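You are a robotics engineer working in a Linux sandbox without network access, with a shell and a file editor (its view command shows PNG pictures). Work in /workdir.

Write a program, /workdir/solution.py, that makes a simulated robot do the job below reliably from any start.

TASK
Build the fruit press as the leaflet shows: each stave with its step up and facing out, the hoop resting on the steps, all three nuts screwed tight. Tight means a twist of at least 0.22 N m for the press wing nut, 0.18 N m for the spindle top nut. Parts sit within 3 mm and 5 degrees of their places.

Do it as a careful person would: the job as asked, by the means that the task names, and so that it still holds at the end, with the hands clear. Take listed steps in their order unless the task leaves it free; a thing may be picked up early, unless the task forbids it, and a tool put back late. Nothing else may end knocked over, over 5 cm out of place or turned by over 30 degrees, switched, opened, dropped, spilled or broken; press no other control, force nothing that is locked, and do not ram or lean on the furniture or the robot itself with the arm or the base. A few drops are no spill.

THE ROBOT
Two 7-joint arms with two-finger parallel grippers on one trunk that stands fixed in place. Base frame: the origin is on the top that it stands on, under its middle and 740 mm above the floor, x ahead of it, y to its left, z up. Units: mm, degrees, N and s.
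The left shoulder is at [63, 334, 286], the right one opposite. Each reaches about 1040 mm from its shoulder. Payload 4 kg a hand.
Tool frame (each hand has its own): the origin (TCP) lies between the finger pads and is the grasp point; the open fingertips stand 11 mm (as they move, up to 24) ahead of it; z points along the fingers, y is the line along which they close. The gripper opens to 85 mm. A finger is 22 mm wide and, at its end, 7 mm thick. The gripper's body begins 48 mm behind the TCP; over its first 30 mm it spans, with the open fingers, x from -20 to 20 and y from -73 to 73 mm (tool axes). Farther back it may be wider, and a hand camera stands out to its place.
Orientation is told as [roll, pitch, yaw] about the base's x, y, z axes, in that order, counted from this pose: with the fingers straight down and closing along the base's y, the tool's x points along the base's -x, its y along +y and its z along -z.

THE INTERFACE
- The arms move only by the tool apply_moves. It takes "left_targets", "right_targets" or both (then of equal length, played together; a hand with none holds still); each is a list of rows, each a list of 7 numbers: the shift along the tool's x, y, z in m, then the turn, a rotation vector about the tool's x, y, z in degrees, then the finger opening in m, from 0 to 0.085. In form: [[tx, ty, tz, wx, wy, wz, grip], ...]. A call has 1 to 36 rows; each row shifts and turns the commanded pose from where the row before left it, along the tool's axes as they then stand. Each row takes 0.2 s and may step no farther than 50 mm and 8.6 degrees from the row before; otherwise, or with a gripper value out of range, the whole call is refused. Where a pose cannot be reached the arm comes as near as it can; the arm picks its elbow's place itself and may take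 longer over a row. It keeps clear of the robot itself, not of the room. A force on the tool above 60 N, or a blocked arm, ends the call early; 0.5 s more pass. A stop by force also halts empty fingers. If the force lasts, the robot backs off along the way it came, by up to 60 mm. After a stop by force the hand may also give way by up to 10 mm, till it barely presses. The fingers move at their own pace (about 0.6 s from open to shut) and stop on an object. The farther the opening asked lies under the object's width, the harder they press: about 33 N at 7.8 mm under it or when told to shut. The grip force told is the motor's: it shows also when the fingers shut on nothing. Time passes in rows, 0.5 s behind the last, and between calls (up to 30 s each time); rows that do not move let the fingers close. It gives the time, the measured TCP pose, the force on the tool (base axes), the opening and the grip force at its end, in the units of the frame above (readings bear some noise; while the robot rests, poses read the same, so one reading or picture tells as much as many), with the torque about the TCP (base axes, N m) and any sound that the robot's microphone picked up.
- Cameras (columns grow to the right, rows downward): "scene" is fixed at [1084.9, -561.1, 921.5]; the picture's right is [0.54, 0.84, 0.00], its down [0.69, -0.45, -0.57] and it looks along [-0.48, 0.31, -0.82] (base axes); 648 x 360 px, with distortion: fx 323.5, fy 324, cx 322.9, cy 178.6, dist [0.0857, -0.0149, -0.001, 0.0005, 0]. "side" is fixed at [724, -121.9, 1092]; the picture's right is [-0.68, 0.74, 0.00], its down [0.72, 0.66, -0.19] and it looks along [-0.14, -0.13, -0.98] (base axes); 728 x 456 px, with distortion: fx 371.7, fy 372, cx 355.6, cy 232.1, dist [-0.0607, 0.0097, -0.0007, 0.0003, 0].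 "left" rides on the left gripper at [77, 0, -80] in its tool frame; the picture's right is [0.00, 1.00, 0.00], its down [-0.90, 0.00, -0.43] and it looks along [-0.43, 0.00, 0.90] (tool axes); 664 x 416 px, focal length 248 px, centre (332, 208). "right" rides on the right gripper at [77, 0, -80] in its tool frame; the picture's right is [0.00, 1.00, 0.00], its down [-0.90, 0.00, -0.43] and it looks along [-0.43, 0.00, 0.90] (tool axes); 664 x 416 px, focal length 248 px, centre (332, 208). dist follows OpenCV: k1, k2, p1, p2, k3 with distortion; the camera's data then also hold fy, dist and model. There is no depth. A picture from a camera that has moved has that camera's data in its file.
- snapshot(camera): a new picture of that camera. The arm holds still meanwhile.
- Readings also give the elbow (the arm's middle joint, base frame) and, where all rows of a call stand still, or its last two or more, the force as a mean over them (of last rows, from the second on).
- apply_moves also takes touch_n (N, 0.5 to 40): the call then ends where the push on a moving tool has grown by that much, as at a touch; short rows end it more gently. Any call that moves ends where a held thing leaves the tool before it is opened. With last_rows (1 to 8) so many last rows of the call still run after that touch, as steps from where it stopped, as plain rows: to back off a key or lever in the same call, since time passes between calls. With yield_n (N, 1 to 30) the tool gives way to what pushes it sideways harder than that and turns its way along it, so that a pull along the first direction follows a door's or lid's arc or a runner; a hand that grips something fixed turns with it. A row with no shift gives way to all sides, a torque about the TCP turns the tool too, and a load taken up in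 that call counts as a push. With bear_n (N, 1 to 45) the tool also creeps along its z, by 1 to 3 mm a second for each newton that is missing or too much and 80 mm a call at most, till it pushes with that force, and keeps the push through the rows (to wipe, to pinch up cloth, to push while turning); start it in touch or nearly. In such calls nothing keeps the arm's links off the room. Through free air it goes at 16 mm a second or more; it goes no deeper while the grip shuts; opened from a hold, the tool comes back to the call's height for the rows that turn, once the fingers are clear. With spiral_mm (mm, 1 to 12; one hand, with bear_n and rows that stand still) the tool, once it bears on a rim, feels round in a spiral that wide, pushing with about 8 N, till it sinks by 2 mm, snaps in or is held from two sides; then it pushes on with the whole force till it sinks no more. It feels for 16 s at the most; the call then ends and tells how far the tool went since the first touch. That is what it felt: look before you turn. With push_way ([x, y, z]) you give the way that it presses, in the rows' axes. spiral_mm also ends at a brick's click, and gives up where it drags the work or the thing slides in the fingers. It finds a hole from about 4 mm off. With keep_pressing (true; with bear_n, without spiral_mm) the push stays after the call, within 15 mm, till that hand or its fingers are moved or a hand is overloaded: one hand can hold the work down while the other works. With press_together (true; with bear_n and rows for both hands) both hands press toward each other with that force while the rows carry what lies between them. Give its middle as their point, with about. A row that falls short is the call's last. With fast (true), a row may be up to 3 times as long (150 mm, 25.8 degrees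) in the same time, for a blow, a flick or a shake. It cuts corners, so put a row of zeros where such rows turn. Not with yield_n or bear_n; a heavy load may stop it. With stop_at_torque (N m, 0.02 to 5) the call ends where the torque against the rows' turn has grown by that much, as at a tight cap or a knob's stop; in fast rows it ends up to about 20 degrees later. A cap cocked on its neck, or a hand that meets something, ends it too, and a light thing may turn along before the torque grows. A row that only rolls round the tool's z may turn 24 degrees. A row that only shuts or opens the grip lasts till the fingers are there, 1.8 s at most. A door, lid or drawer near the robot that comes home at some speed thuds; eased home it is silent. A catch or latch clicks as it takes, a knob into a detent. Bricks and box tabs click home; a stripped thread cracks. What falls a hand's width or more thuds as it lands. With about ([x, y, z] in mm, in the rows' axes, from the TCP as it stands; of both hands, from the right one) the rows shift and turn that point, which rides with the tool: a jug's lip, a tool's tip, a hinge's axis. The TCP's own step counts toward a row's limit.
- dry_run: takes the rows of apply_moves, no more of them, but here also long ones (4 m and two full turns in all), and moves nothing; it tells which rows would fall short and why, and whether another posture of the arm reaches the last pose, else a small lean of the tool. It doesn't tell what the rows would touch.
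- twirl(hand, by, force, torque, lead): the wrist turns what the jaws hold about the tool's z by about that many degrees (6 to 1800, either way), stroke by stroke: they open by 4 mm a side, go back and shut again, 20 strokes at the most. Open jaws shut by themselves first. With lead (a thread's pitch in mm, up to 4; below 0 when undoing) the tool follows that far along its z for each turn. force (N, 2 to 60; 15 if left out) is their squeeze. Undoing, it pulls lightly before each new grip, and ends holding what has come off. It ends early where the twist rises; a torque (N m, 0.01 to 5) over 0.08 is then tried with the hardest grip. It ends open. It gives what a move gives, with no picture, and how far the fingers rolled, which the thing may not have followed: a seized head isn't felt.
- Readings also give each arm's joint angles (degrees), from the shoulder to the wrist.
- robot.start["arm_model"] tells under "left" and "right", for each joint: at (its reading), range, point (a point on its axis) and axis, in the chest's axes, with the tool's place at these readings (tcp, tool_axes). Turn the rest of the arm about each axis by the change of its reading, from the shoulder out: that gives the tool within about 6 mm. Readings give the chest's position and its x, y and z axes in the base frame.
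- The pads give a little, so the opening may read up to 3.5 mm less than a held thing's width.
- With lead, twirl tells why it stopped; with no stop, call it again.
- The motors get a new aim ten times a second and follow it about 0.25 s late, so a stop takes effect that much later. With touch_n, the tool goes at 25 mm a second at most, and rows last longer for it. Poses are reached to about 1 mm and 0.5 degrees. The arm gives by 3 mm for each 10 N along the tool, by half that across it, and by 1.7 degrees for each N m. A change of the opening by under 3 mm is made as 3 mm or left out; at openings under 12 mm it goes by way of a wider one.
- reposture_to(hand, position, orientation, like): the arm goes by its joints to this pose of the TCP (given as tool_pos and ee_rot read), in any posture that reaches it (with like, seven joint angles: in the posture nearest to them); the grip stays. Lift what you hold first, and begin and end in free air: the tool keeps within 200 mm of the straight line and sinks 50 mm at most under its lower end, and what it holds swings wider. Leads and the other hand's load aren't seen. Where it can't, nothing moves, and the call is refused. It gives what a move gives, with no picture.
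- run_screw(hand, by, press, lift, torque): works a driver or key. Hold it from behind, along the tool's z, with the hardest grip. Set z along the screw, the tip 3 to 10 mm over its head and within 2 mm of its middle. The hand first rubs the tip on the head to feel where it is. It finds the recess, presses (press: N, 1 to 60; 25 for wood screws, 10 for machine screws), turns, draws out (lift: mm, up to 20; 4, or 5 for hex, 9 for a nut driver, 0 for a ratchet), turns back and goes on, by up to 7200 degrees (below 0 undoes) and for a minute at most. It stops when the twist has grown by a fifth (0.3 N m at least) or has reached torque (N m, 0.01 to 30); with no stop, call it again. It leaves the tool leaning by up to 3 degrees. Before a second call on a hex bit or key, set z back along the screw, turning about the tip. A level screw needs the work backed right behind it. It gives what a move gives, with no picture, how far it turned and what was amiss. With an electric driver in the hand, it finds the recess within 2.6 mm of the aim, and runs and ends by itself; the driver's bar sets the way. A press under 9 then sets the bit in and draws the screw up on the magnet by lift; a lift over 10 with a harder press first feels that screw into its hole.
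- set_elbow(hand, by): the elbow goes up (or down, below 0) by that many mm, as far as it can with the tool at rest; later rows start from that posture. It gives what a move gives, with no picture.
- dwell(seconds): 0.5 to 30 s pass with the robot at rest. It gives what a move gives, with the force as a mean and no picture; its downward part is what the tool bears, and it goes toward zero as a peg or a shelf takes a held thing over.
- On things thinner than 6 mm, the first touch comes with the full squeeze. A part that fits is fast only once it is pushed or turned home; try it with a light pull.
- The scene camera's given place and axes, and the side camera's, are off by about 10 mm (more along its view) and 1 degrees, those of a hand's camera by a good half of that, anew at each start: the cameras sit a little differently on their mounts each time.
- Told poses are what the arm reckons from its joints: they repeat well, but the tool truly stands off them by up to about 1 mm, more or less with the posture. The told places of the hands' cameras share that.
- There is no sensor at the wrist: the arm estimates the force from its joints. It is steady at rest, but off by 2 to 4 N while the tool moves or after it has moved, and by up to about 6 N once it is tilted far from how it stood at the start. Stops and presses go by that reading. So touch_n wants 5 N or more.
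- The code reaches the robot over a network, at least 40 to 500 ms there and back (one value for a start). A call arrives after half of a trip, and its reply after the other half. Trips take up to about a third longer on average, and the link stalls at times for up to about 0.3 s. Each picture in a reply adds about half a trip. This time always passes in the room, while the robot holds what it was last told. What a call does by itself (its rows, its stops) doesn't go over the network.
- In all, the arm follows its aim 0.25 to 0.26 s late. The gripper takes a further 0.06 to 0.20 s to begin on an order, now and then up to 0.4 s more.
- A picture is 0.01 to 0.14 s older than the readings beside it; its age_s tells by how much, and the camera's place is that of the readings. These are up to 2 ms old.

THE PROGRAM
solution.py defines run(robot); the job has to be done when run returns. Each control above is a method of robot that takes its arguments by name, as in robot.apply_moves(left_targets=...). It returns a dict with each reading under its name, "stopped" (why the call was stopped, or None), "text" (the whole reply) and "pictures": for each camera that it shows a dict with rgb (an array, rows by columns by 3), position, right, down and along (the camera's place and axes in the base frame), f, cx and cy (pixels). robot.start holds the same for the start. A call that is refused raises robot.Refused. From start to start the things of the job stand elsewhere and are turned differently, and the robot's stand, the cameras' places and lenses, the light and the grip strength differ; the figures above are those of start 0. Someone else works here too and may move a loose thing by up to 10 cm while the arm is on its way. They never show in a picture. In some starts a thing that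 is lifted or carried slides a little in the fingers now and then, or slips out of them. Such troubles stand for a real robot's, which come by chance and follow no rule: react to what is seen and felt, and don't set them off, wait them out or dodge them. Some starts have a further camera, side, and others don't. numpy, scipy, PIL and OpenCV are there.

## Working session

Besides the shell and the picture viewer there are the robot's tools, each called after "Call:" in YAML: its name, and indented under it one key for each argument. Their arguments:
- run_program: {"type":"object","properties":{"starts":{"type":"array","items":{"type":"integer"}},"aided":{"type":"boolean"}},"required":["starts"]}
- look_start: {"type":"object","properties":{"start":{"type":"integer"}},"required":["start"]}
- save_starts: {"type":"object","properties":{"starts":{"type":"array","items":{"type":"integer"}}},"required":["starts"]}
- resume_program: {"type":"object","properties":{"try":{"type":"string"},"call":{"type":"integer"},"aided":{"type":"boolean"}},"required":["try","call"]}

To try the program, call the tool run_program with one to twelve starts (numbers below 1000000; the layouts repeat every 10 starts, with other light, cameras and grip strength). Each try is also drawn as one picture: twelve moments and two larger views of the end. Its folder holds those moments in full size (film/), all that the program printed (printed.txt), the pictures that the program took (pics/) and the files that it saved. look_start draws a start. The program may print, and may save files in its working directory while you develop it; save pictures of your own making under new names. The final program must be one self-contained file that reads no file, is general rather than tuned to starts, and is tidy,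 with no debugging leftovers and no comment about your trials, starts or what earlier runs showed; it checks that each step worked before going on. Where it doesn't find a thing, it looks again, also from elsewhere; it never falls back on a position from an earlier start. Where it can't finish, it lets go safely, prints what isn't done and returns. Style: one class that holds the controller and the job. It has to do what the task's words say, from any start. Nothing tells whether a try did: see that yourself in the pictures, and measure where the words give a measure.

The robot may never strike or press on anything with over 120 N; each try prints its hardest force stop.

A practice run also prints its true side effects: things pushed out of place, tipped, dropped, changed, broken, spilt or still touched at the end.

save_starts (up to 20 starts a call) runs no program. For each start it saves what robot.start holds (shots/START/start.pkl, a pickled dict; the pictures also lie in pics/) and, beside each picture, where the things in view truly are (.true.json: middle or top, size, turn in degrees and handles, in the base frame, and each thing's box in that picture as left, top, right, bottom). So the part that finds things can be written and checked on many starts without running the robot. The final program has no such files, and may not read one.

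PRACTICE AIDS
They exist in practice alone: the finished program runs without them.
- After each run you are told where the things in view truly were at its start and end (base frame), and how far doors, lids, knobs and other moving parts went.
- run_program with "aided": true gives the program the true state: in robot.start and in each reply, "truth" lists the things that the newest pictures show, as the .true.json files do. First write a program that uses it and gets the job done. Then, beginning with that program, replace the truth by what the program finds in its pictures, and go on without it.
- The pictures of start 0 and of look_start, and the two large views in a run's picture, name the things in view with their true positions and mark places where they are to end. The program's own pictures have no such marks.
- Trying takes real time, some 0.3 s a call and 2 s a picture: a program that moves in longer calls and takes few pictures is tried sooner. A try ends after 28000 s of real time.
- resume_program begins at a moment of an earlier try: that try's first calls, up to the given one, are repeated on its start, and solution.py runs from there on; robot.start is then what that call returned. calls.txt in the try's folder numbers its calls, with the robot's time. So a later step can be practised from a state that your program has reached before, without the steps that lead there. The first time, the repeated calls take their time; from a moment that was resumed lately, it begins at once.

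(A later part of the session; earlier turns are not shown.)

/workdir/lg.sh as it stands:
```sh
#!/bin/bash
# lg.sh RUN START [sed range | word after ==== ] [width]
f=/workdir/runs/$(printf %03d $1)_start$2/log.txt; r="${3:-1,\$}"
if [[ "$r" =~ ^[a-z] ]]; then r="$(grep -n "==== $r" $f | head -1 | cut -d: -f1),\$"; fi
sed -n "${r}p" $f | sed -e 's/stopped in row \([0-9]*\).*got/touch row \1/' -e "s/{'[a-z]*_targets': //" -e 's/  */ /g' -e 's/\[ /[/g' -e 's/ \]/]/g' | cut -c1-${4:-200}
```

```bash
cd /workdir; ./lg.sh 23 63 1515,1531 190 | grep -v "snap\|>>"; echo ...;  ./lg.sh 23 63 3600,3632 190 | grep -v "snap\|>>"; grep -n "^   leaflet" runs/023_start63/log.txt | awk '{print $3,$4,$9}' | uniq -c;  grep -n "^   leaflet" runs/023_start66/log.txt | awk '{print $3,$4,$9}' | uniq -c | head
```

```text
 match top nut near [964, -144, 14] 16t 0.16 n108 [974.7, -135.9, 14.2] rpy [97.3, -11.3, -92.2] 0.2s
 match top nut near [958, -136, 10] 106t 0.11 n111 [943.6, -140.4, 8.5] rpy [85.8, 0.9, 87.1] 0.4s
 match top nut near [955, -141, 9] 16t 0.15 n92 [944.4, -135.9, 3.5] rpy [81.4, 8.6, 88.5] 0.2s
 match top nut near [914, -248, 40] 19t 0.08 n151 [895.8, -258.5, 40.7] rpy [97.0, -0.1, 100.9] 0.3s
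 match top nut near [906, -256, 39] 16t 0.13 n87 [898.7, -258.0, 43.1] rpy [114.6, 4.4, 105.9] 0.1s
 match top nut near [914, -248, 40] 106t 0.17 n106 [912.5, -245.6, 40.6] rpy [70.2, -2.0, -68.1] 0.8s
 match top nut near [903, -249, 44] 16t 0.18 n104 [910.4, -244.0, 36.9] rpy [69.8, -10.9, -65.1] 0.3s
EXAMINED top nut False None
#777 t1934.7 r peek.travel 36 at [240.2 433.6 241.8] [7.3 23.4 -57.4] F [1.1 0.8 -1.7] Tz 0.15 gap 84.9 0.1 J [67 60 -23 27 8 73 45]
#778 t1936.8 r peek.travel 5 at [267.7 481. 124.5] [14.1 26.6 -56.1] F [-7.5 -10.1 5.3] Tz -0.22 gap 80.3 0.1 J [66 68 -23 34 12 52 46] 
Looking from elsewhere: the hand was stopped on its way (stopped in row 5 (right hand): the arm was blocked (hand on something outside); the commanded pose is now the measured one).
#779 t1938.2 r peek.travel 2 at [264.5 479.3 111.7] [11.7 28.4 -55.6] F [-5.5 -8.5 -1.5] Tz -0.21 gap 82.5 0.1 J [64 70 -26 34 10 52 49] 
Looking from elsewhere: the hand was stopped on its way (stopped in row 2 (right hand): the arm was blocked (hand on something outside); the commanded pose is now the measured one).
#780 t1939.9 r peek.travel 5 at [240.9 465.3 62.7] [-8.1 23.1 -92.6] F [0.3 -0.1 -1.3] Tz 0.09 gap 84.9 0.0 J [68 74 -20 30 5 58 17]
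...
 match top nut near [212, 392, 43] 16t 0.13 n90 [209.7, 381.7, 46.6] rpy [132.9, 6.0, 173.6] 0.1s
 match top nut near [349, 459, 40] 19t 0.08 n108 [349.8, 454.8, 44.0] rpy [93.8, 0.2, 176.0] 0.2s
 match top nut near [351, 466, 43] 16t 0.11 n109 [359.4, 454.0, 44.3] rpy [92.4, -8.2, 171.6] 0.1s
 match top nut near [349, 459, 40] 106t 0.11 n110 [358.8, 446.7, 46.9] rpy [100.9, 0.0, 179.9] 0.3s
 match top nut near [359, 457, 45] 16t 0.11 n119 [365.7, 454.2, 48.1] rpy [90.6, 0.0, 175.3] 0.1s
EXAMINED top nut False None
#1550 t4127.4 r peek.travel 6 at [216. 450.5 76.] [-7.2 15.2 -122.2] F [2.1 0.9 -0.4] Tz 0.13 gap 84.9 0.1 J [74 72 -20 28 20 64 -25]
#1552 t4130.0 r peek.travel 8 at [226.5 454.4 81.7] [-36.3 -15.6 -163.2] F [1.2 2.7 -2.2] Tz 0.12 gap 84.9 0.1 J [56 74 -35 40 -2 51 -49]
 recognise top nut 0.08 n287 by [-2.0, -1.0, -1.5] [0.0, 2.9, 1.2]
 match top nut near [234, 490, 33] 19t 0.08 n282 [238.6, 501.1, 33.2] rpy [83.1, 0.3, -94.8] 0.3s
 match top nut near [228, 502, 35] 16t 0.10 n268 [236.7, 502.0, 31.4] rpy [76.4, 0.5, -90.7] 0.3s
 match top nut near [234, 490, 33] 106t 0.09 n268 [236.5, 495.5, 30.2] rpy [77.3, -2.0, -89.6] 0.8s
 match top nut near [226, 495, 33] 16t 0.09 n267 [236.1, 490.3, 29.8] rpy [75.6, 8.4, -92.3] 0.3s
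 match top nut near [299, 602, 22] 19t 0.42 n59 [312.1, 608.5, 20.6] rpy [88.0, -0.0, -82.1] 0.1s
 match top nut near [301, 607, 21] 16t 0.56 n60 [309.5, 616.1, 15.5] rpy [84.7, -2.9, -81.1] 0.1s
 match top nut near [299, 602, 22] 106t 0.63 n50 [294.2, 608.8, 19.9] rpy [96.7, 0.4, 97.5] 0.3s
 match top nut near [305, 610, 19] 16t 0.63 n49 [292.7, 618.9, 20.3] rpy [97.0, -0.4, 98.0] 0.1s
 match top nut near [340, 457, 10] 19t 0.34 n162 [335.2, 457.2, 5.9] rpy [83.2, 0.1, 2.0] 0.2s
 match top nut near [336, 446, 7] 16t 0.16 n160 [332.7, 456.9, 1.3] rpy [76.7, 4.7, -0.6] 0.3s
 match top nut near [340, 457, 10] 106t 0.29 n111 [332.2, 473.4, 6.3] rpy [-77.8, -0.5, 179.3] 0.3s
 match top nut near [332, 463, 9] 16t 0.15 n228 [329.4, 466.6, 0.7] rpy [-71.3, -0.2, 178.5] 0.3s
#1554 t4140.2 r change_to.travel 28 at [387.9 -564.8 399.5] [0.1 0. 145.1] F [1.1 0.7 -1.2] Tz -0.02 gap 84.9 0.1 J [-41 12 -7 75 2 92 -1]
#1555 t4141.4 r change_to.swing_to at [387.8 -564.6 400.6] [0.1 0.1 145.1] F [1.1 0.5 -0.9] Tz -0.06 gap 84.9 0.0 J [-35 12 1 76 0 92 1]
#1556 t4144.4 l peek.travel 9 at [299.1 599.5 143.5] [-1.9 0. -122.1] F [1.7 -1.6 3.] Tz 0.22 gap 84.0 0.1 J [-39 20 10 116 -2 44 -8] 
Looking from elsewhere: the hand was stopped on its way (stopped in row 9 (left hand): the force on the tool passed its limit at 134 N (the readings are from after the stop); the commanded p
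#1557 t4146.7 l peek.travel 4 at [279.9 607. 132.1] [-2.8 0.1 -137.1] F [3.5 -2.4 6.6] Tz 0.11 gap 79.7 0.0 J [-44 20 7 119 0 40 7] 
Looking from elsewhere: the hand was stopped on its way (stopped in row 4 (left hand): the force on the tool passed its limit at 104 N (the readings are from after the stop); the commanded p
#1558 t4148.7 l peek.travel 3 at [274.8 610. 127.2] [-9.2 1.8 -144.8] F [3.3 -4.1 6.9] Tz 0.19 gap 78.4 0.1 J [-37 20 10 123 9 34 4] 
     23 [837.0, -49.3, 1.5]
      5 [486.3, 409.9, 46.3]
      1 [482.8, 351.1, 46.3]
      1 [485.0, 413.1, 44.7]
     39 [619.7, 409.6, 48.0]
```

```bash
cd /workdir && ls && wc -l src/*.py && cat mk.sh && cat /tmp/p1.py
```

```text
__pycache__
ba.py
base.py
cov.py
cov2.py
dev.py
exp
fake.py
harness.py
harness_old.py
kin.py
lg.sh
mk.sh
mounts19.pkl
mounts_pads.pkl
mounts_true.pkl
nuts0.pkl
pics
runs
shots
solution.py
src
src_old1
src_old2
src_old3
src_old4
src_old5
src_old6
start0
sum22.py
t1.py
t10.py
t11.py
t12.py
t13.py
t14.py
t15.py
t16.py
t17.py
t18.py
t19.py
t2.py
t20.py
t21.py
t22.py
t23.py
t24.py
t25.py
t26.py
t27.py
t28.py
t29.py
t3.py
t30.py
t31.py
t32.py
t33.py
t34.py
t35.py
t36.py
t37.py
t38.py
t39.py
t4.py
t40.py
t41.py
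t42.py
t43.py
t44.py
t45.py
t46.py
t47.py
t48.py
t49.py
t5.py
t50.py
t51.py
t52.py
t53.py
t54.py
t55.py
t6.py
t7.py
t8.py
t9.py
tool.py
util.py
v
worlds
   331 src/a_geometry.py
   105 src/b_parts.py
   286 src/c_vision.py
   211 src/d_arm.py
   193 src/d_grips.py
   993 src/e_control.py
     4 src/z_run.py
  2123 total
#!/bin/bash
# mk.sh        -> final solution.py ; mk.sh dev [experiment.py] -> with logging harness
cd /workdir
if [ -n "$1" ]; then cat src/[a-y]_*.py harness.py $2 > solution.py; else cat src/*.py > solution.py; fi
python -c "import ast;ast.parse(open('/workdir/solution.py').read())"
import re
def sub(f,a,b):
    s=open('/workdir/src/'+f).read(); assert s.count(a)==1,(f,a,s.count(a)); open('/workdir/src/'+f,'w').write(s.replace(a,b))
def func(f,name,new,indent=''):
    s=open('/workdir/src/'+f).read()
    m=re.search(r'^'+indent+r'def '+name+r'\(.*?(?=\n\n+'+(indent+r'(?:def |# -|@)' if indent else r'\S')+r'|\Z)',s,re.S|re.M); assert m,name
    open('/workdir/src/'+f,'w').write(s[:m.start()]+new.strip('\n')+s[m.end():] + ('\n' if m.end()==len(s) else ''))
def meth(name,new): func('e_control.py',name,new,'    ')
```

```bash
cd /workdir && cat src/a_geometry.py src/b_parts.py
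```

```text
"""Builds the fruit press: ring, staves, hoop, plunger, beam, wing nuts, turning bar, top nut.

Units are mm, degrees and N. Poses are 4 x 4 matrices in the robot's base frame.
"""
from itertools import product
from types import SimpleNamespace as Record

import cv2
import numpy as np
from scipy import ndimage
from scipy.optimize import linear_sum_assignment
from scipy.spatial import ConvexHull
from scipy.spatial.transform import Rotation

X, Y, Z = np.eye(3)


# ---------------------------------------------------------------- poses

def unit(v):
    v = np.asarray(v, float)
    return v / np.maximum(np.linalg.norm(v, axis=-1, keepdims=True), 1e-12)


def shift(x=0.0, y=0.0, z=0.0):
    T = np.eye(4)
    T[:3, 3] = x, y, z
    return T


def turn(axis, angle=1.0):
    """Turn by the rotation vector axis * angle."""
    T = np.eye(4)
    T[:3, :3] = cv2.Rodrigues(np.radians(np.asarray(axis, float) * angle))[0]
    return T


def frame(origin, z, x):
    """Pose at origin with this z axis, and its x axis as near to x as can be."""
    T = shift(*origin)
    z = unit(z)
    y = unit(np.cross(z, x))
    T[:3, :3] = np.stack([np.cross(y, z), y, z], axis=1)
    return T


def inverse(T):
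    return np.linalg.inv(T)


def place(T, points):
    return np.asarray(points, float) @ T[:3, :3].T + T[:3, 3]


def place_balls(poses, balls):
    """The balls (rows of centre and radius) as they lie at each of these poses."""
    centres = balls[:, :3] @ poses[:, :3, :3].transpose(0, 2, 1) + poses[:, None, :3, 3]
    return np.dstack([centres, np.broadcast_to(balls[:, 3], centres.shape[:2])])


def about(point, T):
    """The turn T, made about a point."""
    return shift(*point) @ T @ shift(*-np.asarray(point, float))


def rotation_vector(R):
    return Rotation.from_matrix(R[:3, :3]).as_rotvec(degrees=True)


def heading(angle):
    return np.array([np.cos(np.radians(angle)), np.sin(np.radians(angle)), 0.0])


def bearing(v):
    return float(np.degrees(np.arctan2(v[1], v[0])))


def angle_between(a, b):
    return float(np.degrees(np.arccos(np.clip(unit(a) @ unit(b), -1, 1))))


def distance(a, b):
    return float(np.linalg.norm(np.asarray(a, float) - b))


def swing(a, b):
    """The rotation vector that takes direction a to b."""
    return unit(np.cross(a, b)) * angle_between(a, b)


def lifted(T, height):
    return shift(z=height) @ T


def blend(A, B, stride=40.0, angle=8.0, long_way=False):
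    """Poses after A up to B: z leans over the short way, while the pose rolls about it."""
    lean = swing(A[:3, 2], B[:3, 2])
    roll = bearing((turn(lean) @ A)[:3, :3].T @ B[:3, 0])
    if long_way:
        roll -= np.copysign(360, roll)
    count = int(max(distance(A[:3, 3], B[:3, 3]) / stride, np.hypot(np.linalg.norm(lean), roll) / angle)) + 1
    shares = np.arange(1, count + 1)[:, None] / count
    leans, rolls = (Rotation.from_rotvec(shares * v, degrees=True).as_matrix() for v in (lean, roll * Z))
    poses = np.tile(np.eye(4), (count, 1, 1))
    poses[:, :3, :3] = leans @ A[:3, :3] @ rolls
    poses[:, :3, 3] = A[:3, 3] + shares * (B[:3, 3] - A[:3, 3])
    return poses


def through(start, poses, **steps):
    """The way from start through these poses, in small steps."""
    return np.concatenate([blend(A, B, **steps) for A, B in zip([start, *poses], poses)])


def apart(A, B):
    """Distance and angle between two poses."""
    return distance(A[:3, 3], B[:3, 3]), float(np.linalg.norm(rotation_vector(inverse(A) @ B)))


def both_ways(*values):
    return sorted({*values, *(-v for v in values)})


def spun(step, end=360):
    return [turn(Z, a) for a in range(0, end, step)]


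def attitudes(step, rolls):
    """Turns that point z every way, with each of these rolls about it."""
    return [turn(Z, slew) @ turn(X, lean) @ roll for lean in range(0, 181, step) for roll in rolls
            for slew in np.linspace(0, 360, max(1, round(360 * np.sin(np.radians(lean)) / step)), endpoint=False)]


def grid(radius, step, heights=(0,)):
    ticks = np.arange(-(radius // step), radius // step + 1) * step
    return np.array([p for p in product(ticks, ticks, heights) if np.hypot(*p[:2]) <= radius], float)


def outside(outline, points):
    """How far the points lie outside the convex hull of the outline's points, seen from above."""
    sides = ConvexHull(outline[:, :2]).equations
    return (points[..., :2] @ sides[:, :2].T + sides[:, 2]).max(axis=-1)


# ---------------------------------------------------------------- shapes
#
# A shape holds what a camera can see of a thing and what a hand can bump into:
#   edges   rows of point, direction and the normals of the two faces that meet there
#   cones   rows of two axis points and two radii, whose outlines depend on the view
#   solids  convex pieces, each an array of corner points

def shape(edges=(), cones=(), solids=()):
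    return Record(edges=np.reshape(edges, (-1, 4, 3)), cones=np.reshape(cones, (-1, 8)),
                  solids=[np.asarray(s, float) for s in solids], hulls=None)


def join(*shapes):
    return shape(np.concatenate([s.edges for s in shapes]), np.concatenate([s.cones for s in shapes]),
                 [solid for s in shapes for solid in s.solids])


def moved(s, T):
    edges = s.edges @ T[:3, :3].T
    edges[:, 0] += T[:3, 3]
    cones = np.c_[place(T, s.cones[:, :3]), place(T, s.cones[:, 3:6]), s.cones[:, 6:]]
    return shape(edges, cones, [place(T, solid) for solid in s.solids])


def bulk(s):
    """The shape without anything to match in a picture."""
    return shape(solids=s.solids)


def cropped(s, centre, radius):
    """The shape with only those edges and outlines that lie near the centre."""
    edges, cones = (np.linalg.norm(points - centre, axis=1) < radius for points in (s.edges[:, 0], s.cones[:, 3:6]))
    return shape(s.edges[edges], s.cones[cones], s.solids)


def corners(s, T=np.eye(4)):
    return place(T, np.concatenate(s.solids))


def grounded(s, T, height=0.0):
    """The pose, raised or lowered till the shape's lowest point is at this height."""
    return lifted(T, height - corners(s, T)[:, 2].min())


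def line(a, b, n1, n2, step):
    a, b = np.asarray(a, float), np.asarray(b, float)
    count = max(1, round(distance(a, b) / step))
    return [(a + (b - a) * (i + 0.5) / count, unit(b - a), n1, n2) for i in range(count)]


def rectangle(width, depth, x=0.0, y=0.0):
    return np.array([(-1, -1), (1, -1), (1, 1), (-1, 1)]) * (width / 2, depth / 2) + (x, y)


def circle(radius, count=24, x=0.0, y=0.0):
    angles = np.linspace(0, 2 * np.pi, count, endpoint=False)
    return np.c_[x + radius * np.cos(angles), y + radius * np.sin(angles)]


def rim(outline, z, face=1, hole=False, step=3.0):
    """Edges round an anticlockwise outline on a face that looks up (1) or down (-1)."""
    edges = []
    for a, b in zip(outline, np.roll(outline, -1, axis=0)):
        side = unit([b[1] - a[1], a[0] - b[0], 0])
        edges += line([*a, z], [*b, z], face * Z, face * Z if hole else side, step)
    return shape(edges)


def tier(outline, z):
    return np.c_[outline, np.full(len(outline), z)]


def polytope(*tiers, step=3.0):
    """The convex hull of these sets of points, with its sharp edges."""
    points = np.vstack(tiers)
    hull, edges = ConvexHull(points), []
    for face, (triangle, neighbours) in enumerate(zip(hull.simplices, hull.neighbors)):
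        for far_corner, neighbour in enumerate(neighbours):
            n1, n2 = hull.equations[[face, neighbour], :3]
            if face < neighbour and n1 @ n2 < 0.9:
                edges += line(*points[np.delete(triangle, far_corner)], n1, n2, step)
    return shape(edges, solids=[points])


def prism(outline, z0, z1, step=3.0):
    return polytope(tier(outline, z0), tier(outline, z1), step=step)


def box(width, depth, z0, z1, x=0.0, y=0.0, step=3.0):
    return prism(rectangle(width, depth, x, y), z0, z1, step)


def rod(r0, r1, z0, z1, ends=(1, -1), step=3.0):
    """A cylinder or cone on the z axis, with rims at the named ends (1 top, -1 foot)."""
    solid = [(*p, z) for r, z in ((r0, z0), (r1, z1)) for p in circle(r, 12 if r0 < 20 else 24)]
    body = shape(cones=[0, 0, z0, 0, 0, z1, r0, r1], solids=[solid])
    rims = [rim(circle(r, max(16, int(6.3 * r / step))), z, face, step=99)
            for r, z, face in ((r1, z1, 1), (r0, z0, -1)) if face in ends]
    return join(body, *rims)


def tube(inner, outer, z0, z1, step=3.0):
    count = int(6.3 * outer / step)
    sector = [(*(r * heading(a)[:2]), z) for r in (inner + 0.4, outer) for a in (-7.5, 7.5) for z in (z0, z1)]
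    body = shape(cones=[0, 0, z0, 0, 0, z1, outer, outer],
                 solids=[place(turn(Z, a), sector) for a in range(0, 360, 15)])
    return join(body, *[rim(circle(r, count), z, face, hole=r == inner, step=99)
                        for r in (inner, outer) for z, face in ((z1, 1), (z0, -1))])


def hulls(s):
    """Face planes, bounding boxes and bounding spheres of a shape's solids."""
    if s.hulls is None:
        faces = [np.unique(ConvexHull(solid).equations.round(4), axis=0) for solid in s.solids]
        most = max(len(f) for f in faces)
        centres = np.array([solid.mean(axis=0) for solid in s.solids])
        lows, highs = (np.array([end(solid, axis=0) for solid in s.solids]) for end in (np.min, np.max))
        s.hulls = Record(
            planes=np.array([np.vstack([f] + [f[:1]] * (most - len(f))) for f in faces]), centres=centres,
            lows=lows, highs=highs, low=lows.min(axis=0), high=highs.max(axis=0),
            radii=np.array([np.linalg.norm(solid - c, axis=1).max() for solid, c in zip(s.solids, centres)]))
    return s.hulls


def hidden(s, T, eye, points):
    """Which points the shape at pose T hides from the eye."""
    h, back = hulls(s), inverse(T)
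    eye, points = place(back, eye), place(back, points)
    rays = points - eye
    along = np.clip((h.centres - eye) @ rays.T / (rays ** 2).sum(axis=1), 0, 1)
    gaps = np.linalg.norm(eye + along[..., None] * rays - h.centres[:, None], axis=2)
    solid, ray = np.nonzero(gaps < h.radii[:, None])
    planes = h.planes[solid]
    start = planes[..., :3] @ eye + planes[..., 3] + 0.3
    slope = np.einsum("nfk,nk->nf", planes[..., :3], rays[ray])
    slope[slope == 0] = 1e-9
    cut = -start / slope
    enter = np.where(slope < 0, cut, 0).max(axis=1, initial=0)
    leave = np.where(slope > 0, cut, 1).min(axis=1, initial=1)
    result = np.zeros(len(points), bool)
    result[ray[enter < leave]] = True
    return result


def gaps_to(s, T, balls, enough):
    """For each set of balls (rows of centre and radius), its distance to the shape at pose T."""
    h = hulls(s)
    result = np.full(len(balls), float(enough))
    centres = place(inverse(T), balls[..., :3])
    outside = np.maximum(h.low - centres, centres - h.high).max(axis=-1)
    which, ball = np.nonzero(outside - balls[..., 3] < enough)
    centres, radii = centres[which, ball], balls[which, ball, 3]
    for planes, low, high in zip(h.planes, h.lows, h.highs):
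        rough = np.linalg.norm(np.maximum(np.maximum(low - centres, centres - high), 0), axis=1)
        near = rough - radii < enough
        if near.any():
            depth = (centres[near] @ planes[:, :3].T + planes[:, 3]).max(axis=1)
            np.minimum.at(result, which[near], np.where(depth > 0, np.maximum(depth, rough[near]), depth) - radii[near])
    return result


def visible_edges(s, T, eye, others=(), most=1500):
    """Points and directions, in the shape's frame, of the edges and outlines that the eye sees."""
    local = place(inverse(T), eye)
    facing = (np.einsum("nfk,nk->nf", s.edges[:, 2:], unit(local - s.edges[:, 0])) > 0.03).any(axis=1)
    points, ways = [s.edges[facing, 0]], [s.edges[facing, 1]]
    for cone in s.cones:
        a, b, ra, rb = cone[:3], cone[3:6], cone[6], cone[7]
        axis, length = unit(b - a), distance(a, b)
        height = (local - a) @ axis
        out = local - a - height * axis
        cos = (ra + (rb - ra) * height / length) / max(np.linalg.norm(out), 1e-6)
        if abs(cos) < 0.97:
            count = max(2, int(length / 2.5))
            for side in (1, -1):
                radial = cos * unit(out) + side * np.sqrt(1 - cos ** 2) * np.cross(axis, unit(out))
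                way = b - a + (rb - ra) * radial
                points.append(a + ra * radial + np.outer((np.arange(count) + 0.5) / count, way))
                ways.append(np.tile(unit(way), (count, 1)))
    points, ways = np.concatenate(points), np.concatenate(ways)
    some = np.linspace(0, len(points) - 1, min(most, len(points))).astype(int)
    points, ways = points[some], ways[some]
    for other, pose in [(s, T), *others]:
        keep = ~hidden(other, pose, eye, place(T, points))
        points, ways = points[keep], ways[keep]
    return points, ways



# ---------------------------------------------------------------- the shapes of the things
#
# Each part's frame has z up as it stands in the finished press, with the origin in its foot.
# The base's x runs from post to post and its spout points along -y.

MAT_TOP, BLOCK_TOP, RAIL_TOP, PAN_FLOOR = 8.0, 18.0, 20.0, 30.0
POST_X, POST_SHOULDER, POST_TOP = 82.0, 170.0, 203.0
RING_HEIGHT, SLOT_RADIUS = 17.0, 50.0
STAVE_HEIGHT, STAVE_STEP = 102.0, 88.0
HOOP_HEIGHT, BAR_HEIGHT = 26.0, 12.0
BEAM_HEIGHT, SQUARE_FOOT, SQUARE_TOP, SPINDLE_TOP = 16.0, 60.5, 71.0, 86.5
THREAD_PITCH = 1.25

# The ring's slots in the order of filling, those away from the spout first. A stave's step looks along its -y.
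SLOTS = [turn(Z, angle + 90) @ shift(y=-SLOT_RADIUS) for angle in (18, 90, 162, 54, 126, 198, 270, 342, 234, 306)]
RACK_SLOTS = [shift(x, y, MAT_TOP) for x in range(-104, 105, 52) for y in (-35, 35)]
RACK_REST = shift(0, 107, 53.6)


def base_shape():
    def oval(a, b):
        points = circle(1, 72)
        return points * (a, b) / (np.abs(points) ** 5).sum(axis=1, keepdims=True) ** 0.2

    outer, inner, top = oval(111.5, 82), oval(106.5, 77), 37.9
    edges = join(prism(outer, 22, top, step=5), rim(inner, top, hole=True, step=5)).edges
    at_spout = (np.abs(edges[:, 0, 0]) < 12) & (edges[:, 0, 1] < 0)
    walls = [[(*p, z) for p in (*outer[[i - 3, i]], *inner[[i - 3, i]]) for z in (0, top)] for i in range(0, 72, 3)]
    floor = [(*p, z) for p in inner[::3] for z in (0, PAN_FLOOR)]
    post = join(rod(7.9, 7.9, PAN_FLOOR, 167, ends=(1,)), rod(3.9, 3.9, 167, 199, ends=()),
                rod(3.9, 2, 199, POST_TOP, ends=()))
    return join(shape(edges[~at_spout], solids=[*walls, floor]), box(20, 22, 24, top - 2, y=-92.5),
                moved(post, shift(POST_X)), moved(post, shift(-POST_X)))


def ring_shape():
    slot = rim(rectangle(24, 12), RING_HEIGHT, hole=True)
    ear = join(box(37.3, 26, 0, 10, x=76.65), rim(circle(8.9, 20, POST_X), 10, hole=True))
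    return join(tube(40, 63, 0, RING_HEIGHT), ear, moved(ear, turn(Z, 180)), *[moved(slot, T) for T in SLOTS])


def stave_shape():
    plank, tongue = rectangle(24, 12), rectangle(24, 6, y=3)
    s = join(polytope(tier(rectangle(21, 9), 0), tier(plank, 2.5), tier(plank, STAVE_STEP), step=2),
             polytope(tier(tongue, STAVE_STEP), tier(tongue, 98), tier(rectangle(19.6, 1.6, y=3), STAVE_HEIGHT), step=2))
    seam = np.isclose(s.edges[:, 0, 2], STAVE_STEP) & (s.edges[:, 0, 1] > 0.1)
    return shape(s.edges[~seam], solids=s.solids)


def plunger_shape():
    return join(rod(39.4, 39.4, 0, 15.6), rod(12.3, 12.3, 15.6, 89, ends=()), rod(12.35, 12.35, 89, 92))


def beam_shape():
    holes = [rim(circle(4.5, 16, x), BEAM_HEIGHT, hole=True) for x in (POST_X, -POST_X)]
    spindle = join(rod(8.1, 8.1, -42.5, 0, ends=(-1,)), rod(13.2, 13.2, BEAM_HEIGHT, 24.2),
                   rod(8.1, 8.1, 24.2, 55.3, ends=()), rod(9.5, 9.5, 55.3, SQUARE_FOOT, step=2),
                   box(10, 10, SQUARE_FOOT, SQUARE_TOP, step=2), rod(3.1, 3.1, SQUARE_TOP, 82.5, ends=()),
                   rod(3.1, 1.5, 82.5, SPINDLE_TOP, ends=()))
    return join(box(195.5, 28, 0, BEAM_HEIGHT), *holes, spindle)


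def bar_shape():
    arm = join(rod(3, 3, 14, 36, ends=()), rod(3.4, 6, 36, 39, ends=(-1,)), rod(6, 6, 39, 62, ends=()),
               rod(6, 3.35, 62, 65, ends=(1,)))
    holes = [rim(rectangle(10.6, 10.6), z, face, hole=True, step=2) for z, face in ((BAR_HEIGHT, 1), (0, -1))]
    return join(box(26.8, 26.8, 0.6, BAR_HEIGHT - 0.6, step=2), *holes,
                *[moved(arm, shift(z=BAR_HEIGHT / 2) @ turn(Y, a)) for a in (90, -90)])


def bore(radius, height):
    return join(*[rim(circle(radius, 16), z, face, hole=True) for z, face in ((height, 1), (0, -1))])


def wing_nut_shape():
    outline = [(7.2, 3.3), (12.5, 4), (20.9, 15.3), (19.2, 20.8), (13.6, 21.7), (7.2, 11)]
    wing = moved(prism(outline, -1.85, 1.85, step=1.5), turn(X, 90))
    return join(rod(8.8, 8.8, 0, 11, step=1.5), bore(3.8, 11), wing, moved(wing, turn(Z, 180)))


def top_nut_shape():
    return join(rod(13.6, 13.6, 5.7, 15.4, step=1.5), rod(13.6, 12.7, 15.4, 16.3, ends=(1,), step=1.5),
                rod(9, 9, 0, 5.7, ends=(-1,), step=1.5), bore(4.2, 16.3))


def rack_shape():
    """The rack's frame lies on the table amid its ten slots."""
    rails = [box(248, 22, MAT_TOP, RAIL_TOP, y=y, step=6) for y in (35, -35)]
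    pegs = [moved(rod(3.2, 3.2, MAT_TOP, 17, ends=(1,)), shift(x, -110)) for x in (110, -110)]
    rests = [box(12, 41, MAT_TOP, 58, x=x, y=107, step=6) for x in (58, -58)]
    return join(box(270, 280, 0, MAT_TOP, y=-5, step=6), *rails, *pegs, *rests, box(24, 24, MAT_TOP, BLOCK_TOP, y=-110))


def leaflet_shape():
    """A board that leans back toward +y on a wedge."""
    board = moved(box(442, 3, 0, 306, y=1.5, step=8), turn(X, -30))
    return join(board, shape(solids=[np.vstack([board.solids[0], board.solids[0] * (1, 1, 0)])]))


def stand_shape(arms):
    """The robot's camera mast and the pedestals of its arms."""
    pedestals = [moved(rod(58, 58, 0, arm.points[1, 2] + 50), shift(*arm.points[0, :2])) for arm in arms]
    return bulk(join(rod(46, 46, 0, 52), rod(32, 32, 52, 210), rod(22, 22, 210, 1100), *pedestals))
```

```bash
cd /workdir && cat src/c_vision.py
```

```text
# ---------------------------------------------------------------- pictures
#
# A view holds a picture, its camera's pose (x right, y down, z along the view),
# its lens, and a mask of the pixels that the robot's own fingers leave free.

# The share of a shape's edges that has to show: of a thing that is expected there, of one that is sought,
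# and to end the search.
SEEN, FOUND, CLEAR = 0.25, 0.33, 0.45


def make_view(picture, mount=np.eye(4), table=None):
    rgb = picture["rgb"]
    told = frame(picture["position"], picture["along"], picture["right"])
    lab = cv2.cvtColor(rgb.astype(np.float32) / 255, cv2.COLOR_RGB2Lab)
    return Record(rgb=rgb, lab=cv2.GaussianBlur(lab, (0, 0), 0.6), told=told, pose=told @ mount,
                  focal=np.array([picture["f"], picture.get("fy", picture["f"])]),
                  centre=np.array([picture["cx"], picture["cy"]]) - 0.5,
                  dist=np.asarray(picture.get("dist", np.zeros(5)), float),
                  free=np.ones(rgb.shape[:2], np.uint8), slopes={}, table=table)


def project(view, points):
    local = place(inverse(view.pose), points)
    flat = local[..., :2] / np.maximum(local[..., 2:], 1.0)
    if view.dist.any():
        r2 = np.minimum((flat ** 2).sum(axis=-1, keepdims=True), 2.0)
        flat = flat * (1 + view.dist[0] * r2 + view.dist[1] * r2 ** 2)
    return np.where(local[..., 2:] > 1, flat * view.focal + view.centre, -1e4)


def sample(image, pixels, smooth=cv2.INTER_LINEAR):
    """The image at these pixels, zero outside."""
    flat = pixels.reshape(-1, 2).astype(np.float32)
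    padded = np.zeros((len(flat) // 1024 + 1, 1024, 2), np.float32)
    padded.reshape(-1, 2)[:len(flat)] = np.clip(flat, -100, 5000)
    values = cv2.remap(image, padded, None, smooth)
    return values.reshape(-1, *image.shape[2:])[:len(flat)].reshape(pixels.shape[:-1] + image.shape[2:])


def in_sight(view, pixels, border=3):
    size = np.array(view.free.shape[::-1])
    inside = ((pixels > border) & (pixels < size - 1 - border)).all(axis=-1)
    return inside & (sample(view.free, pixels, cv2.INTER_NEAREST) > 0)


def edge_pixels(view, points, ways):
    """Pixels of edge points, the normals of the edges there, and how many pixels a millimetre of them takes."""
    pixels = project(view, points)
    along = (project(view, points + 0.2 * ways) - pixels) / 0.2
    return pixels, unit(along[..., ::-1] * (-1, 1)), np.linalg.norm(along, axis=-1)


def find_edges(view, pixels, normals, reach):
    """Offset along each normal to the likeliest edge within reach pixels, and its contrast."""
    steps = np.arange(-2 * np.ceil(reach) - 3, 2 * np.ceil(reach) + 4) / 2
    along = np.stack([normals[:, 1], -normals[:, 0]], axis=1)
    scan = pixels[:, None] + steps[:, None] * normals[:, None]
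    profile = sum(sample(view.lab, scan + k * along[:, None], cv2.INTER_CUBIC) for k in (-1, 0, 1)) / 3
    slope = np.linalg.norm(profile[:, 2:] - profile[:, :-2], axis=2)
    before, middle, after = slope[:, :-2], slope[:, 1:-1], slope[:, 2:]
    steps = steps[2:-2]
    peak = (middle >= before) & (middle > after) & in_sight(view, scan[:, 2:-2])
    merit = np.where(peak, np.sqrt(middle) * np.exp(-(steps / reach) ** 2), 0)
    best = np.arange(len(pixels)), merit.argmax(axis=1)
    a, b, c = before[best], middle[best], after[best]
    offset = steps[best[1]] + 0.25 * np.clip((c - a) / np.maximum(2 * b - a - c, 1e-6), -1, 1)
    return offset, np.where(merit[best] > 0, b, 0)


def fit(s, T, views, spread, reaches=(8, 5, 3, 2, 1.5, 1.5), others=(), axes=None):
    """Move the shape from pose T till its edges lie on those in the views.

    spread is how far the pose may be off, along and about the axes of the pose `axes` (by default
    the shape's own); 0 holds that freedom fixed. The result has the pose, the number of edge points
    and the share of them that found an edge. In that share the edges that look large count most,
    and it is less for a shape that others mostly hide.
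    """
    spread = np.asarray(spread, float)
    axes = T if axes is None else axes
    grip = inverse(axes) @ T
    x = np.zeros(6)

    def pose(x):
        return axes @ shift(*x[:3] * spread[:3]) @ turn(x[3:] * spread[3:]) @ grip

    for reach in reaches:
        now, nudged, measures = pose(x), [pose(x + 1e-3 * e) for e in np.eye(6)], []
        for view in views:
            points, ways = visible_edges(s, now, view.pose[:3, 3], others)
            pixels, normals, scales = edge_pixels(view, place(now, points), ways @ now[:3, :3].T)
            points, pixels, normals, scales = (v[in_sight(view, pixels)] for v in (points, pixels, normals, scales))
            slopes = [((project(view, place(n, points)) - pixels) * normals).sum(axis=1) / 1e-3 for n in nudged]
            measures.append((np.stack(slopes, axis=1), *find_edges(view, pixels, normals, reach), scales))
        slope, offset, contrast, scale = map(np.concatenate, zip(*measures))
        count = len(offset)
        if count < 8:
            return Record(pose=T, share=0.0, count=count)
        trust = contrast ** 2 / (contrast ** 2 + 3.0 ** 2)
        step = np.zeros(6)
        for width in (0.6, 0.4, 0.3, 0.3):
            weight = trust / (1 + ((offset - slope @ step) / (width * reach)) ** 2) ** 2
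            normal = slope.T * weight @ slope + np.eye(6)
            step = np.linalg.solve(normal, slope.T @ (weight * offset) - x)
        x = x + step
    hits = count * np.average(trust * np.exp(-((offset - slope @ step) / 0.8) ** 2), weights=scale ** 2)
    unhidden = sum(in_sight(view, project(view, place(now, visible_edges(s, now, view.pose[:3, 3])[0]))).sum()
                   for view in views if others)
    return Record(pose=pose(x), share=float(hits / max(count, 0.45 * unhidden, 40)), count=count)


def slope_map(view, blur):
    """Per pixel, the products of the colour slopes, scaled so that a clear edge counts 1."""
    if blur not in view.slopes:
        gx, gy = (cv2.Sobel(view.lab, cv2.CV_32F, *d, scale=0.125) for d in ((1, 0), (0, 1)))
        xx, xy, yy = ((a * b).sum(axis=2) for a, b in ((gx, gx), (gx, gy), (gy, gy)))
        products = np.dstack([xx - yy, 2 * xy]) * (view.free / (xx + yy + 3.0 ** 2))[..., None]
        view.slopes[blur] = cv2.GaussianBlur(products.astype(np.float32), (0, 0), blur) * np.float32(1 + 0.6 * blur)
    return view.slopes[blur]


def in_the_way(others, views, centre, radius):
    """Those of the shapes and poses that may hide a ball from these views."""
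    sight = np.concatenate([np.linspace((*centre, radius), (*view.pose[:3, 3], 0), 30) for view in views])
    return [(s, T) for s, T in others if gaps_to(s, T, sight[None], 8)[0] < 8]


def sweep(s, poses, shifts, views, blur, others=()):
    """Score each pose at each shift by how well the shape's edges run along those in the views."""
    scores = np.zeros((len(poses), len(shifts)))
    for i, T in enumerate(poses):
        total = 1e-6
        for view in views:
            points, ways = visible_edges(s, T, view.pose[:3, 3], others, most=130)
            points = place(T, points)
            n = edge_pixels(view, points, ways @ T[:3, :3].T)[1]
            pixels = project(view, points + shifts[:, None])
            doubled = np.c_[n[:, 0] ** 2 - n[:, 1] ** 2, 2 * n[:, 0] * n[:, 1]]
            scores[i] += (sample(slope_map(view, blur), pixels) * doubled).sum(axis=(1, 2))
            total = total + in_sight(view, pixels).sum(axis=1) + 20
        scores[i] /= total
    return scores


def likeliest(fits):
    return max(fits, key=lambda result: result.share)


def search(s, poses, shifts, views, blur, spread, others=(), keep=6, axes=None):
    """The best fit from among the best of these poses and shifts."""
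    middle, size = (hulls(s).low + hulls(s).high) / 2, distance(hulls(s).low, hulls(s).high) / 2
    others = in_the_way(others, views, place(poses[0], middle), size + np.abs(shifts).max())
    scores = sweep(s, poses, shifts, views, blur, others)
    results = []
    for i in np.argsort(-scores.max(axis=1))[:keep]:
        T = shift(*shifts[scores[i].argmax()]) @ poses[i]
        pivot = shift(*place(T, middle)) if axes is None else axes
        results.append(fit(s, T, views, spread, (2.5 * blur, 1.7 * blur, 3, 2, 1.5), others, pivot))
    return likeliest(results)


# A colour is told by the limits of log(red / green), log(green / blue) and log(brightness),
# each less that of the table top in the same camera.
COLOURS = {
    "red": ((0.3, 3), (-0.5, 0.25), (-3, 1)),
    "oak": ((0.07, 0.45), (0.16, 0.55), (-1.7, 0.3)),
    "brass": ((-0.3, 0.45), (0.52, 4), (-2, 1)),
    "blue": ((-0.5, -0.1), (-0.45, -0.1), (-1.2, 0.3)),
    "iron": ((-0.24, 0), (-0.28, -0.03), (-2.5, -0.45)),
    "black": ((-0.16, 0.2), (-0.3, 0.06), (-5, -1.0)),
    "white": ((-0.2, -0.025), (-0.22, -0.065), (-0.5, 1))}


def shades(rgb):
    return np.log(rgb + np.float32(4)) @ np.array([(1, 0, 1 / 3), (-1, 1, 1 / 3), (0, -1, 1 / 3)], np.float32)


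def table_shade(views):
    """The shade of the table top, which is most of what is bright in front of the robot."""
    pixels = [project(view, grid(330, 15) + 330 * X) for view in views]
    seen = np.concatenate([shades(sample(view.rgb, p))[in_sight(view, p)] for view, p in zip(views, pixels)])
    return np.median(seen[seen[:, 2] > np.median(seen[:, 2]) - 0.15], axis=0)


def colour_map(view, colour):
    """For each pixel, from 0 to 1, whether it has this colour."""
    low, high = np.array(COLOURS[colour], np.float32).T
    shade = shades(cv2.GaussianBlur(view.rgb, (0, 0), 0.7)) - view.table
    return np.clip(np.minimum(shade - low, high - shade).min(axis=2) / 0.06 + 0.5, 0, 1)


def altered(view, **changes):
    return Record(**{**vars(view), "slopes": {}, **changes})


def favouring(view, colour):
    """The view, with the edges that touch this colour counting most in a sweep."""
    near = cv2.dilate(cv2.blur(colour_map(view, colour), (3, 3)), np.ones((7, 7)))
    return altered(view, free=view.free * (0.25 + 0.75 * near))


def uncovered(view, solids):
    """The view's free pixels, less those that these solids cover."""
    free = view.free.copy()
    for solid in solids:
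        pixels = project(view, solid)
        pixels = pixels[pixels[:, 0] > -1e4]
        if len(pixels) > 2:
            cv2.fillConvexPoly(free, cv2.convexHull(np.int32(np.round(pixels))), 0)
    return cv2.erode(free, np.ones((3, 3)))


def sightings(thing, views, area, heights, known):
    """Points in the area where the views agree on the thing's colour, which no known thing accounts for."""
    step = max(thing.girth / 5, np.ptp(area[:, :2], axis=0).max() / 260)
    plane = np.dstack(np.meshgrid(*[np.arange(v.min(), v.max(), step) for v in area.T[:2]], 0))
    width = 2 * round(thing.girth / step) + 1
    disc = cv2.GaussianBlur(np.pad(cv2.getStructuringElement(cv2.MORPH_ELLIPSE, (width, width)), 2) * 1.0, (0, 0), 1)
    colours = [colour_map(view, thing.colour) for view in views]
    solids = [(place(t.pose, solid), t.colour == thing.colour) for t in known for solid in t.shape.solids]
    layers = []
    for z in heights:
        covers = [solid if alike else np.maximum(solid, (-1e4, -1e4, z)) for solid, alike in solids
                  if alike or solid[:, 2].max() > z + 3]
        sums = np.zeros((*plane.shape[:2], 3))
        for view, colour in zip(views, colours):
            free = uncovered(view, covers)
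            seen = sample(np.dstack([colour * free, free]), project(view, plane + z * Z))
            seen = cv2.filter2D(seen, -1, disc / disc.sum(), borderType=cv2.BORDER_CONSTANT)
            sums += np.dstack([seen, np.sqrt(np.maximum(seen[..., 0] * seen[..., 1], 0))])
        agreed = (sums[..., 2] / (sums[..., 1] + 0.3)) ** 2
        around = cv2.blur(agreed, (3 * width, 3 * width), borderType=cv2.BORDER_REPLICATE)
        layers.append(agreed - around if thing.tumbles else agreed)
    merit, best = np.max(layers, axis=0) * (outside(area, plane) < 0), np.argmax(layers, axis=0)
    peaks = np.argwhere((merit == ndimage.maximum_filter(merit, width)) & (merit > max(0.02, 0.12 * merit.max())))
    return [plane[i, j] + heights[best[i, j]] * Z for i, j in sorted(peaks, key=lambda peak: -merit[tuple(peak)])]


def tint(thing, pose, views, others):
    """How much of the thing at this pose has its colour, in the view that shows that best."""
    points = np.vstack([(solid + solid.mean(axis=0)) / 2 for solid in thing.shape.solids])
    points, shares = place(pose, points[np.linalg.norm(points - thing.middle, axis=1) < thing.girth]), []
    for view in views:
        pixels = project(view, points)
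        free = np.all([in_sight(view, pixels), *(~hidden(s, T, view.pose[:3, 3], points) for s, T in others)], axis=0)
        if free.sum() > 3:
            shares.append(sample(colour_map(view, thing.colour), pixels[free]).mean())
    return max(shares, default=1.0)


def pixel_size(views, point):
    return np.median([distance(view.pose[:3, 3], point) / view.focal[0] for view in views])


def weighed(part, result, views, others):
    """The fit, counting less where the part would be sunk in others, afloat, or, if it is small, off its colour."""
    core = np.array([[(*place(result.pose, solid.mean(axis=0)), 0) for solid in part.shape.solids]])
    skin = place_balls(result.pose[None], outline_balls(part.shape))
    depth = -min([core[0, :, 2].min(), *(gaps_to(s, T, core, 1)[0] for s, T in others)])
    afloat = min([skin[0, :, 2].min(), *(gaps_to(s, T, skin, 30)[0] for s, T in others)])
    belief = 1 - max(depth, afloat / 2 - 2 * pixel_size(views, result.pose[:3, 3])) / 12
    if part.girth < 20:
        belief = min(belief, 3 * tint(part, result.pose, views, others))
    return Record(pose=result.pose, share=result.share * np.clip(belief, 0.4, 1), count=result.count)


def match(thing, s, point, turns, views, others):
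    """The best fit of the thing's shape s, in one of these turns, with the middle of its colour near the point."""
    views = [view for view in views if in_sight(view, project(view, point + grid(thing.girth, thing.girth))).any()]
    poses = [shift(*point) @ R @ shift(*-thing.middle) for R in turns]
    if not views:
        return Record(pose=poses[0], share=0.0, count=0)
    pixel = pixel_size(views, point)
    doubt = max(0.4 * thing.girth, thing.slack) + 4 * pixel + 3
    blur = int(np.clip(round(max(doubt / 7, thing.radius / 20) / pixel), 2, 4))
    step = 1.6 * blur * pixel
    if thing.tumbles:
        shifts, spread = grid(doubt, step, both_ways(0, max(1.5 * step, 0.3 * thing.girth))), (4, 4, 4, 8, 8, 8)
    else:
        poses, shifts, spread = [lifted(T, -T[2, 3]) for T in poses], grid(thing.girth, step), (9, 9, 0, 0, 0, 4)
    best = search(s, poses, shifts, [favouring(view, thing.colour) for view in views], blur, spread, others)
    rivals = [fit(s, best.pose @ T, views, spread, (3, 2, 1.5), others, shift(*point)) for T in thing.lookalikes]
    best = likeliest([best, *rivals])
    return weighed(thing, best, views, others) if thing.tumbles else best
```

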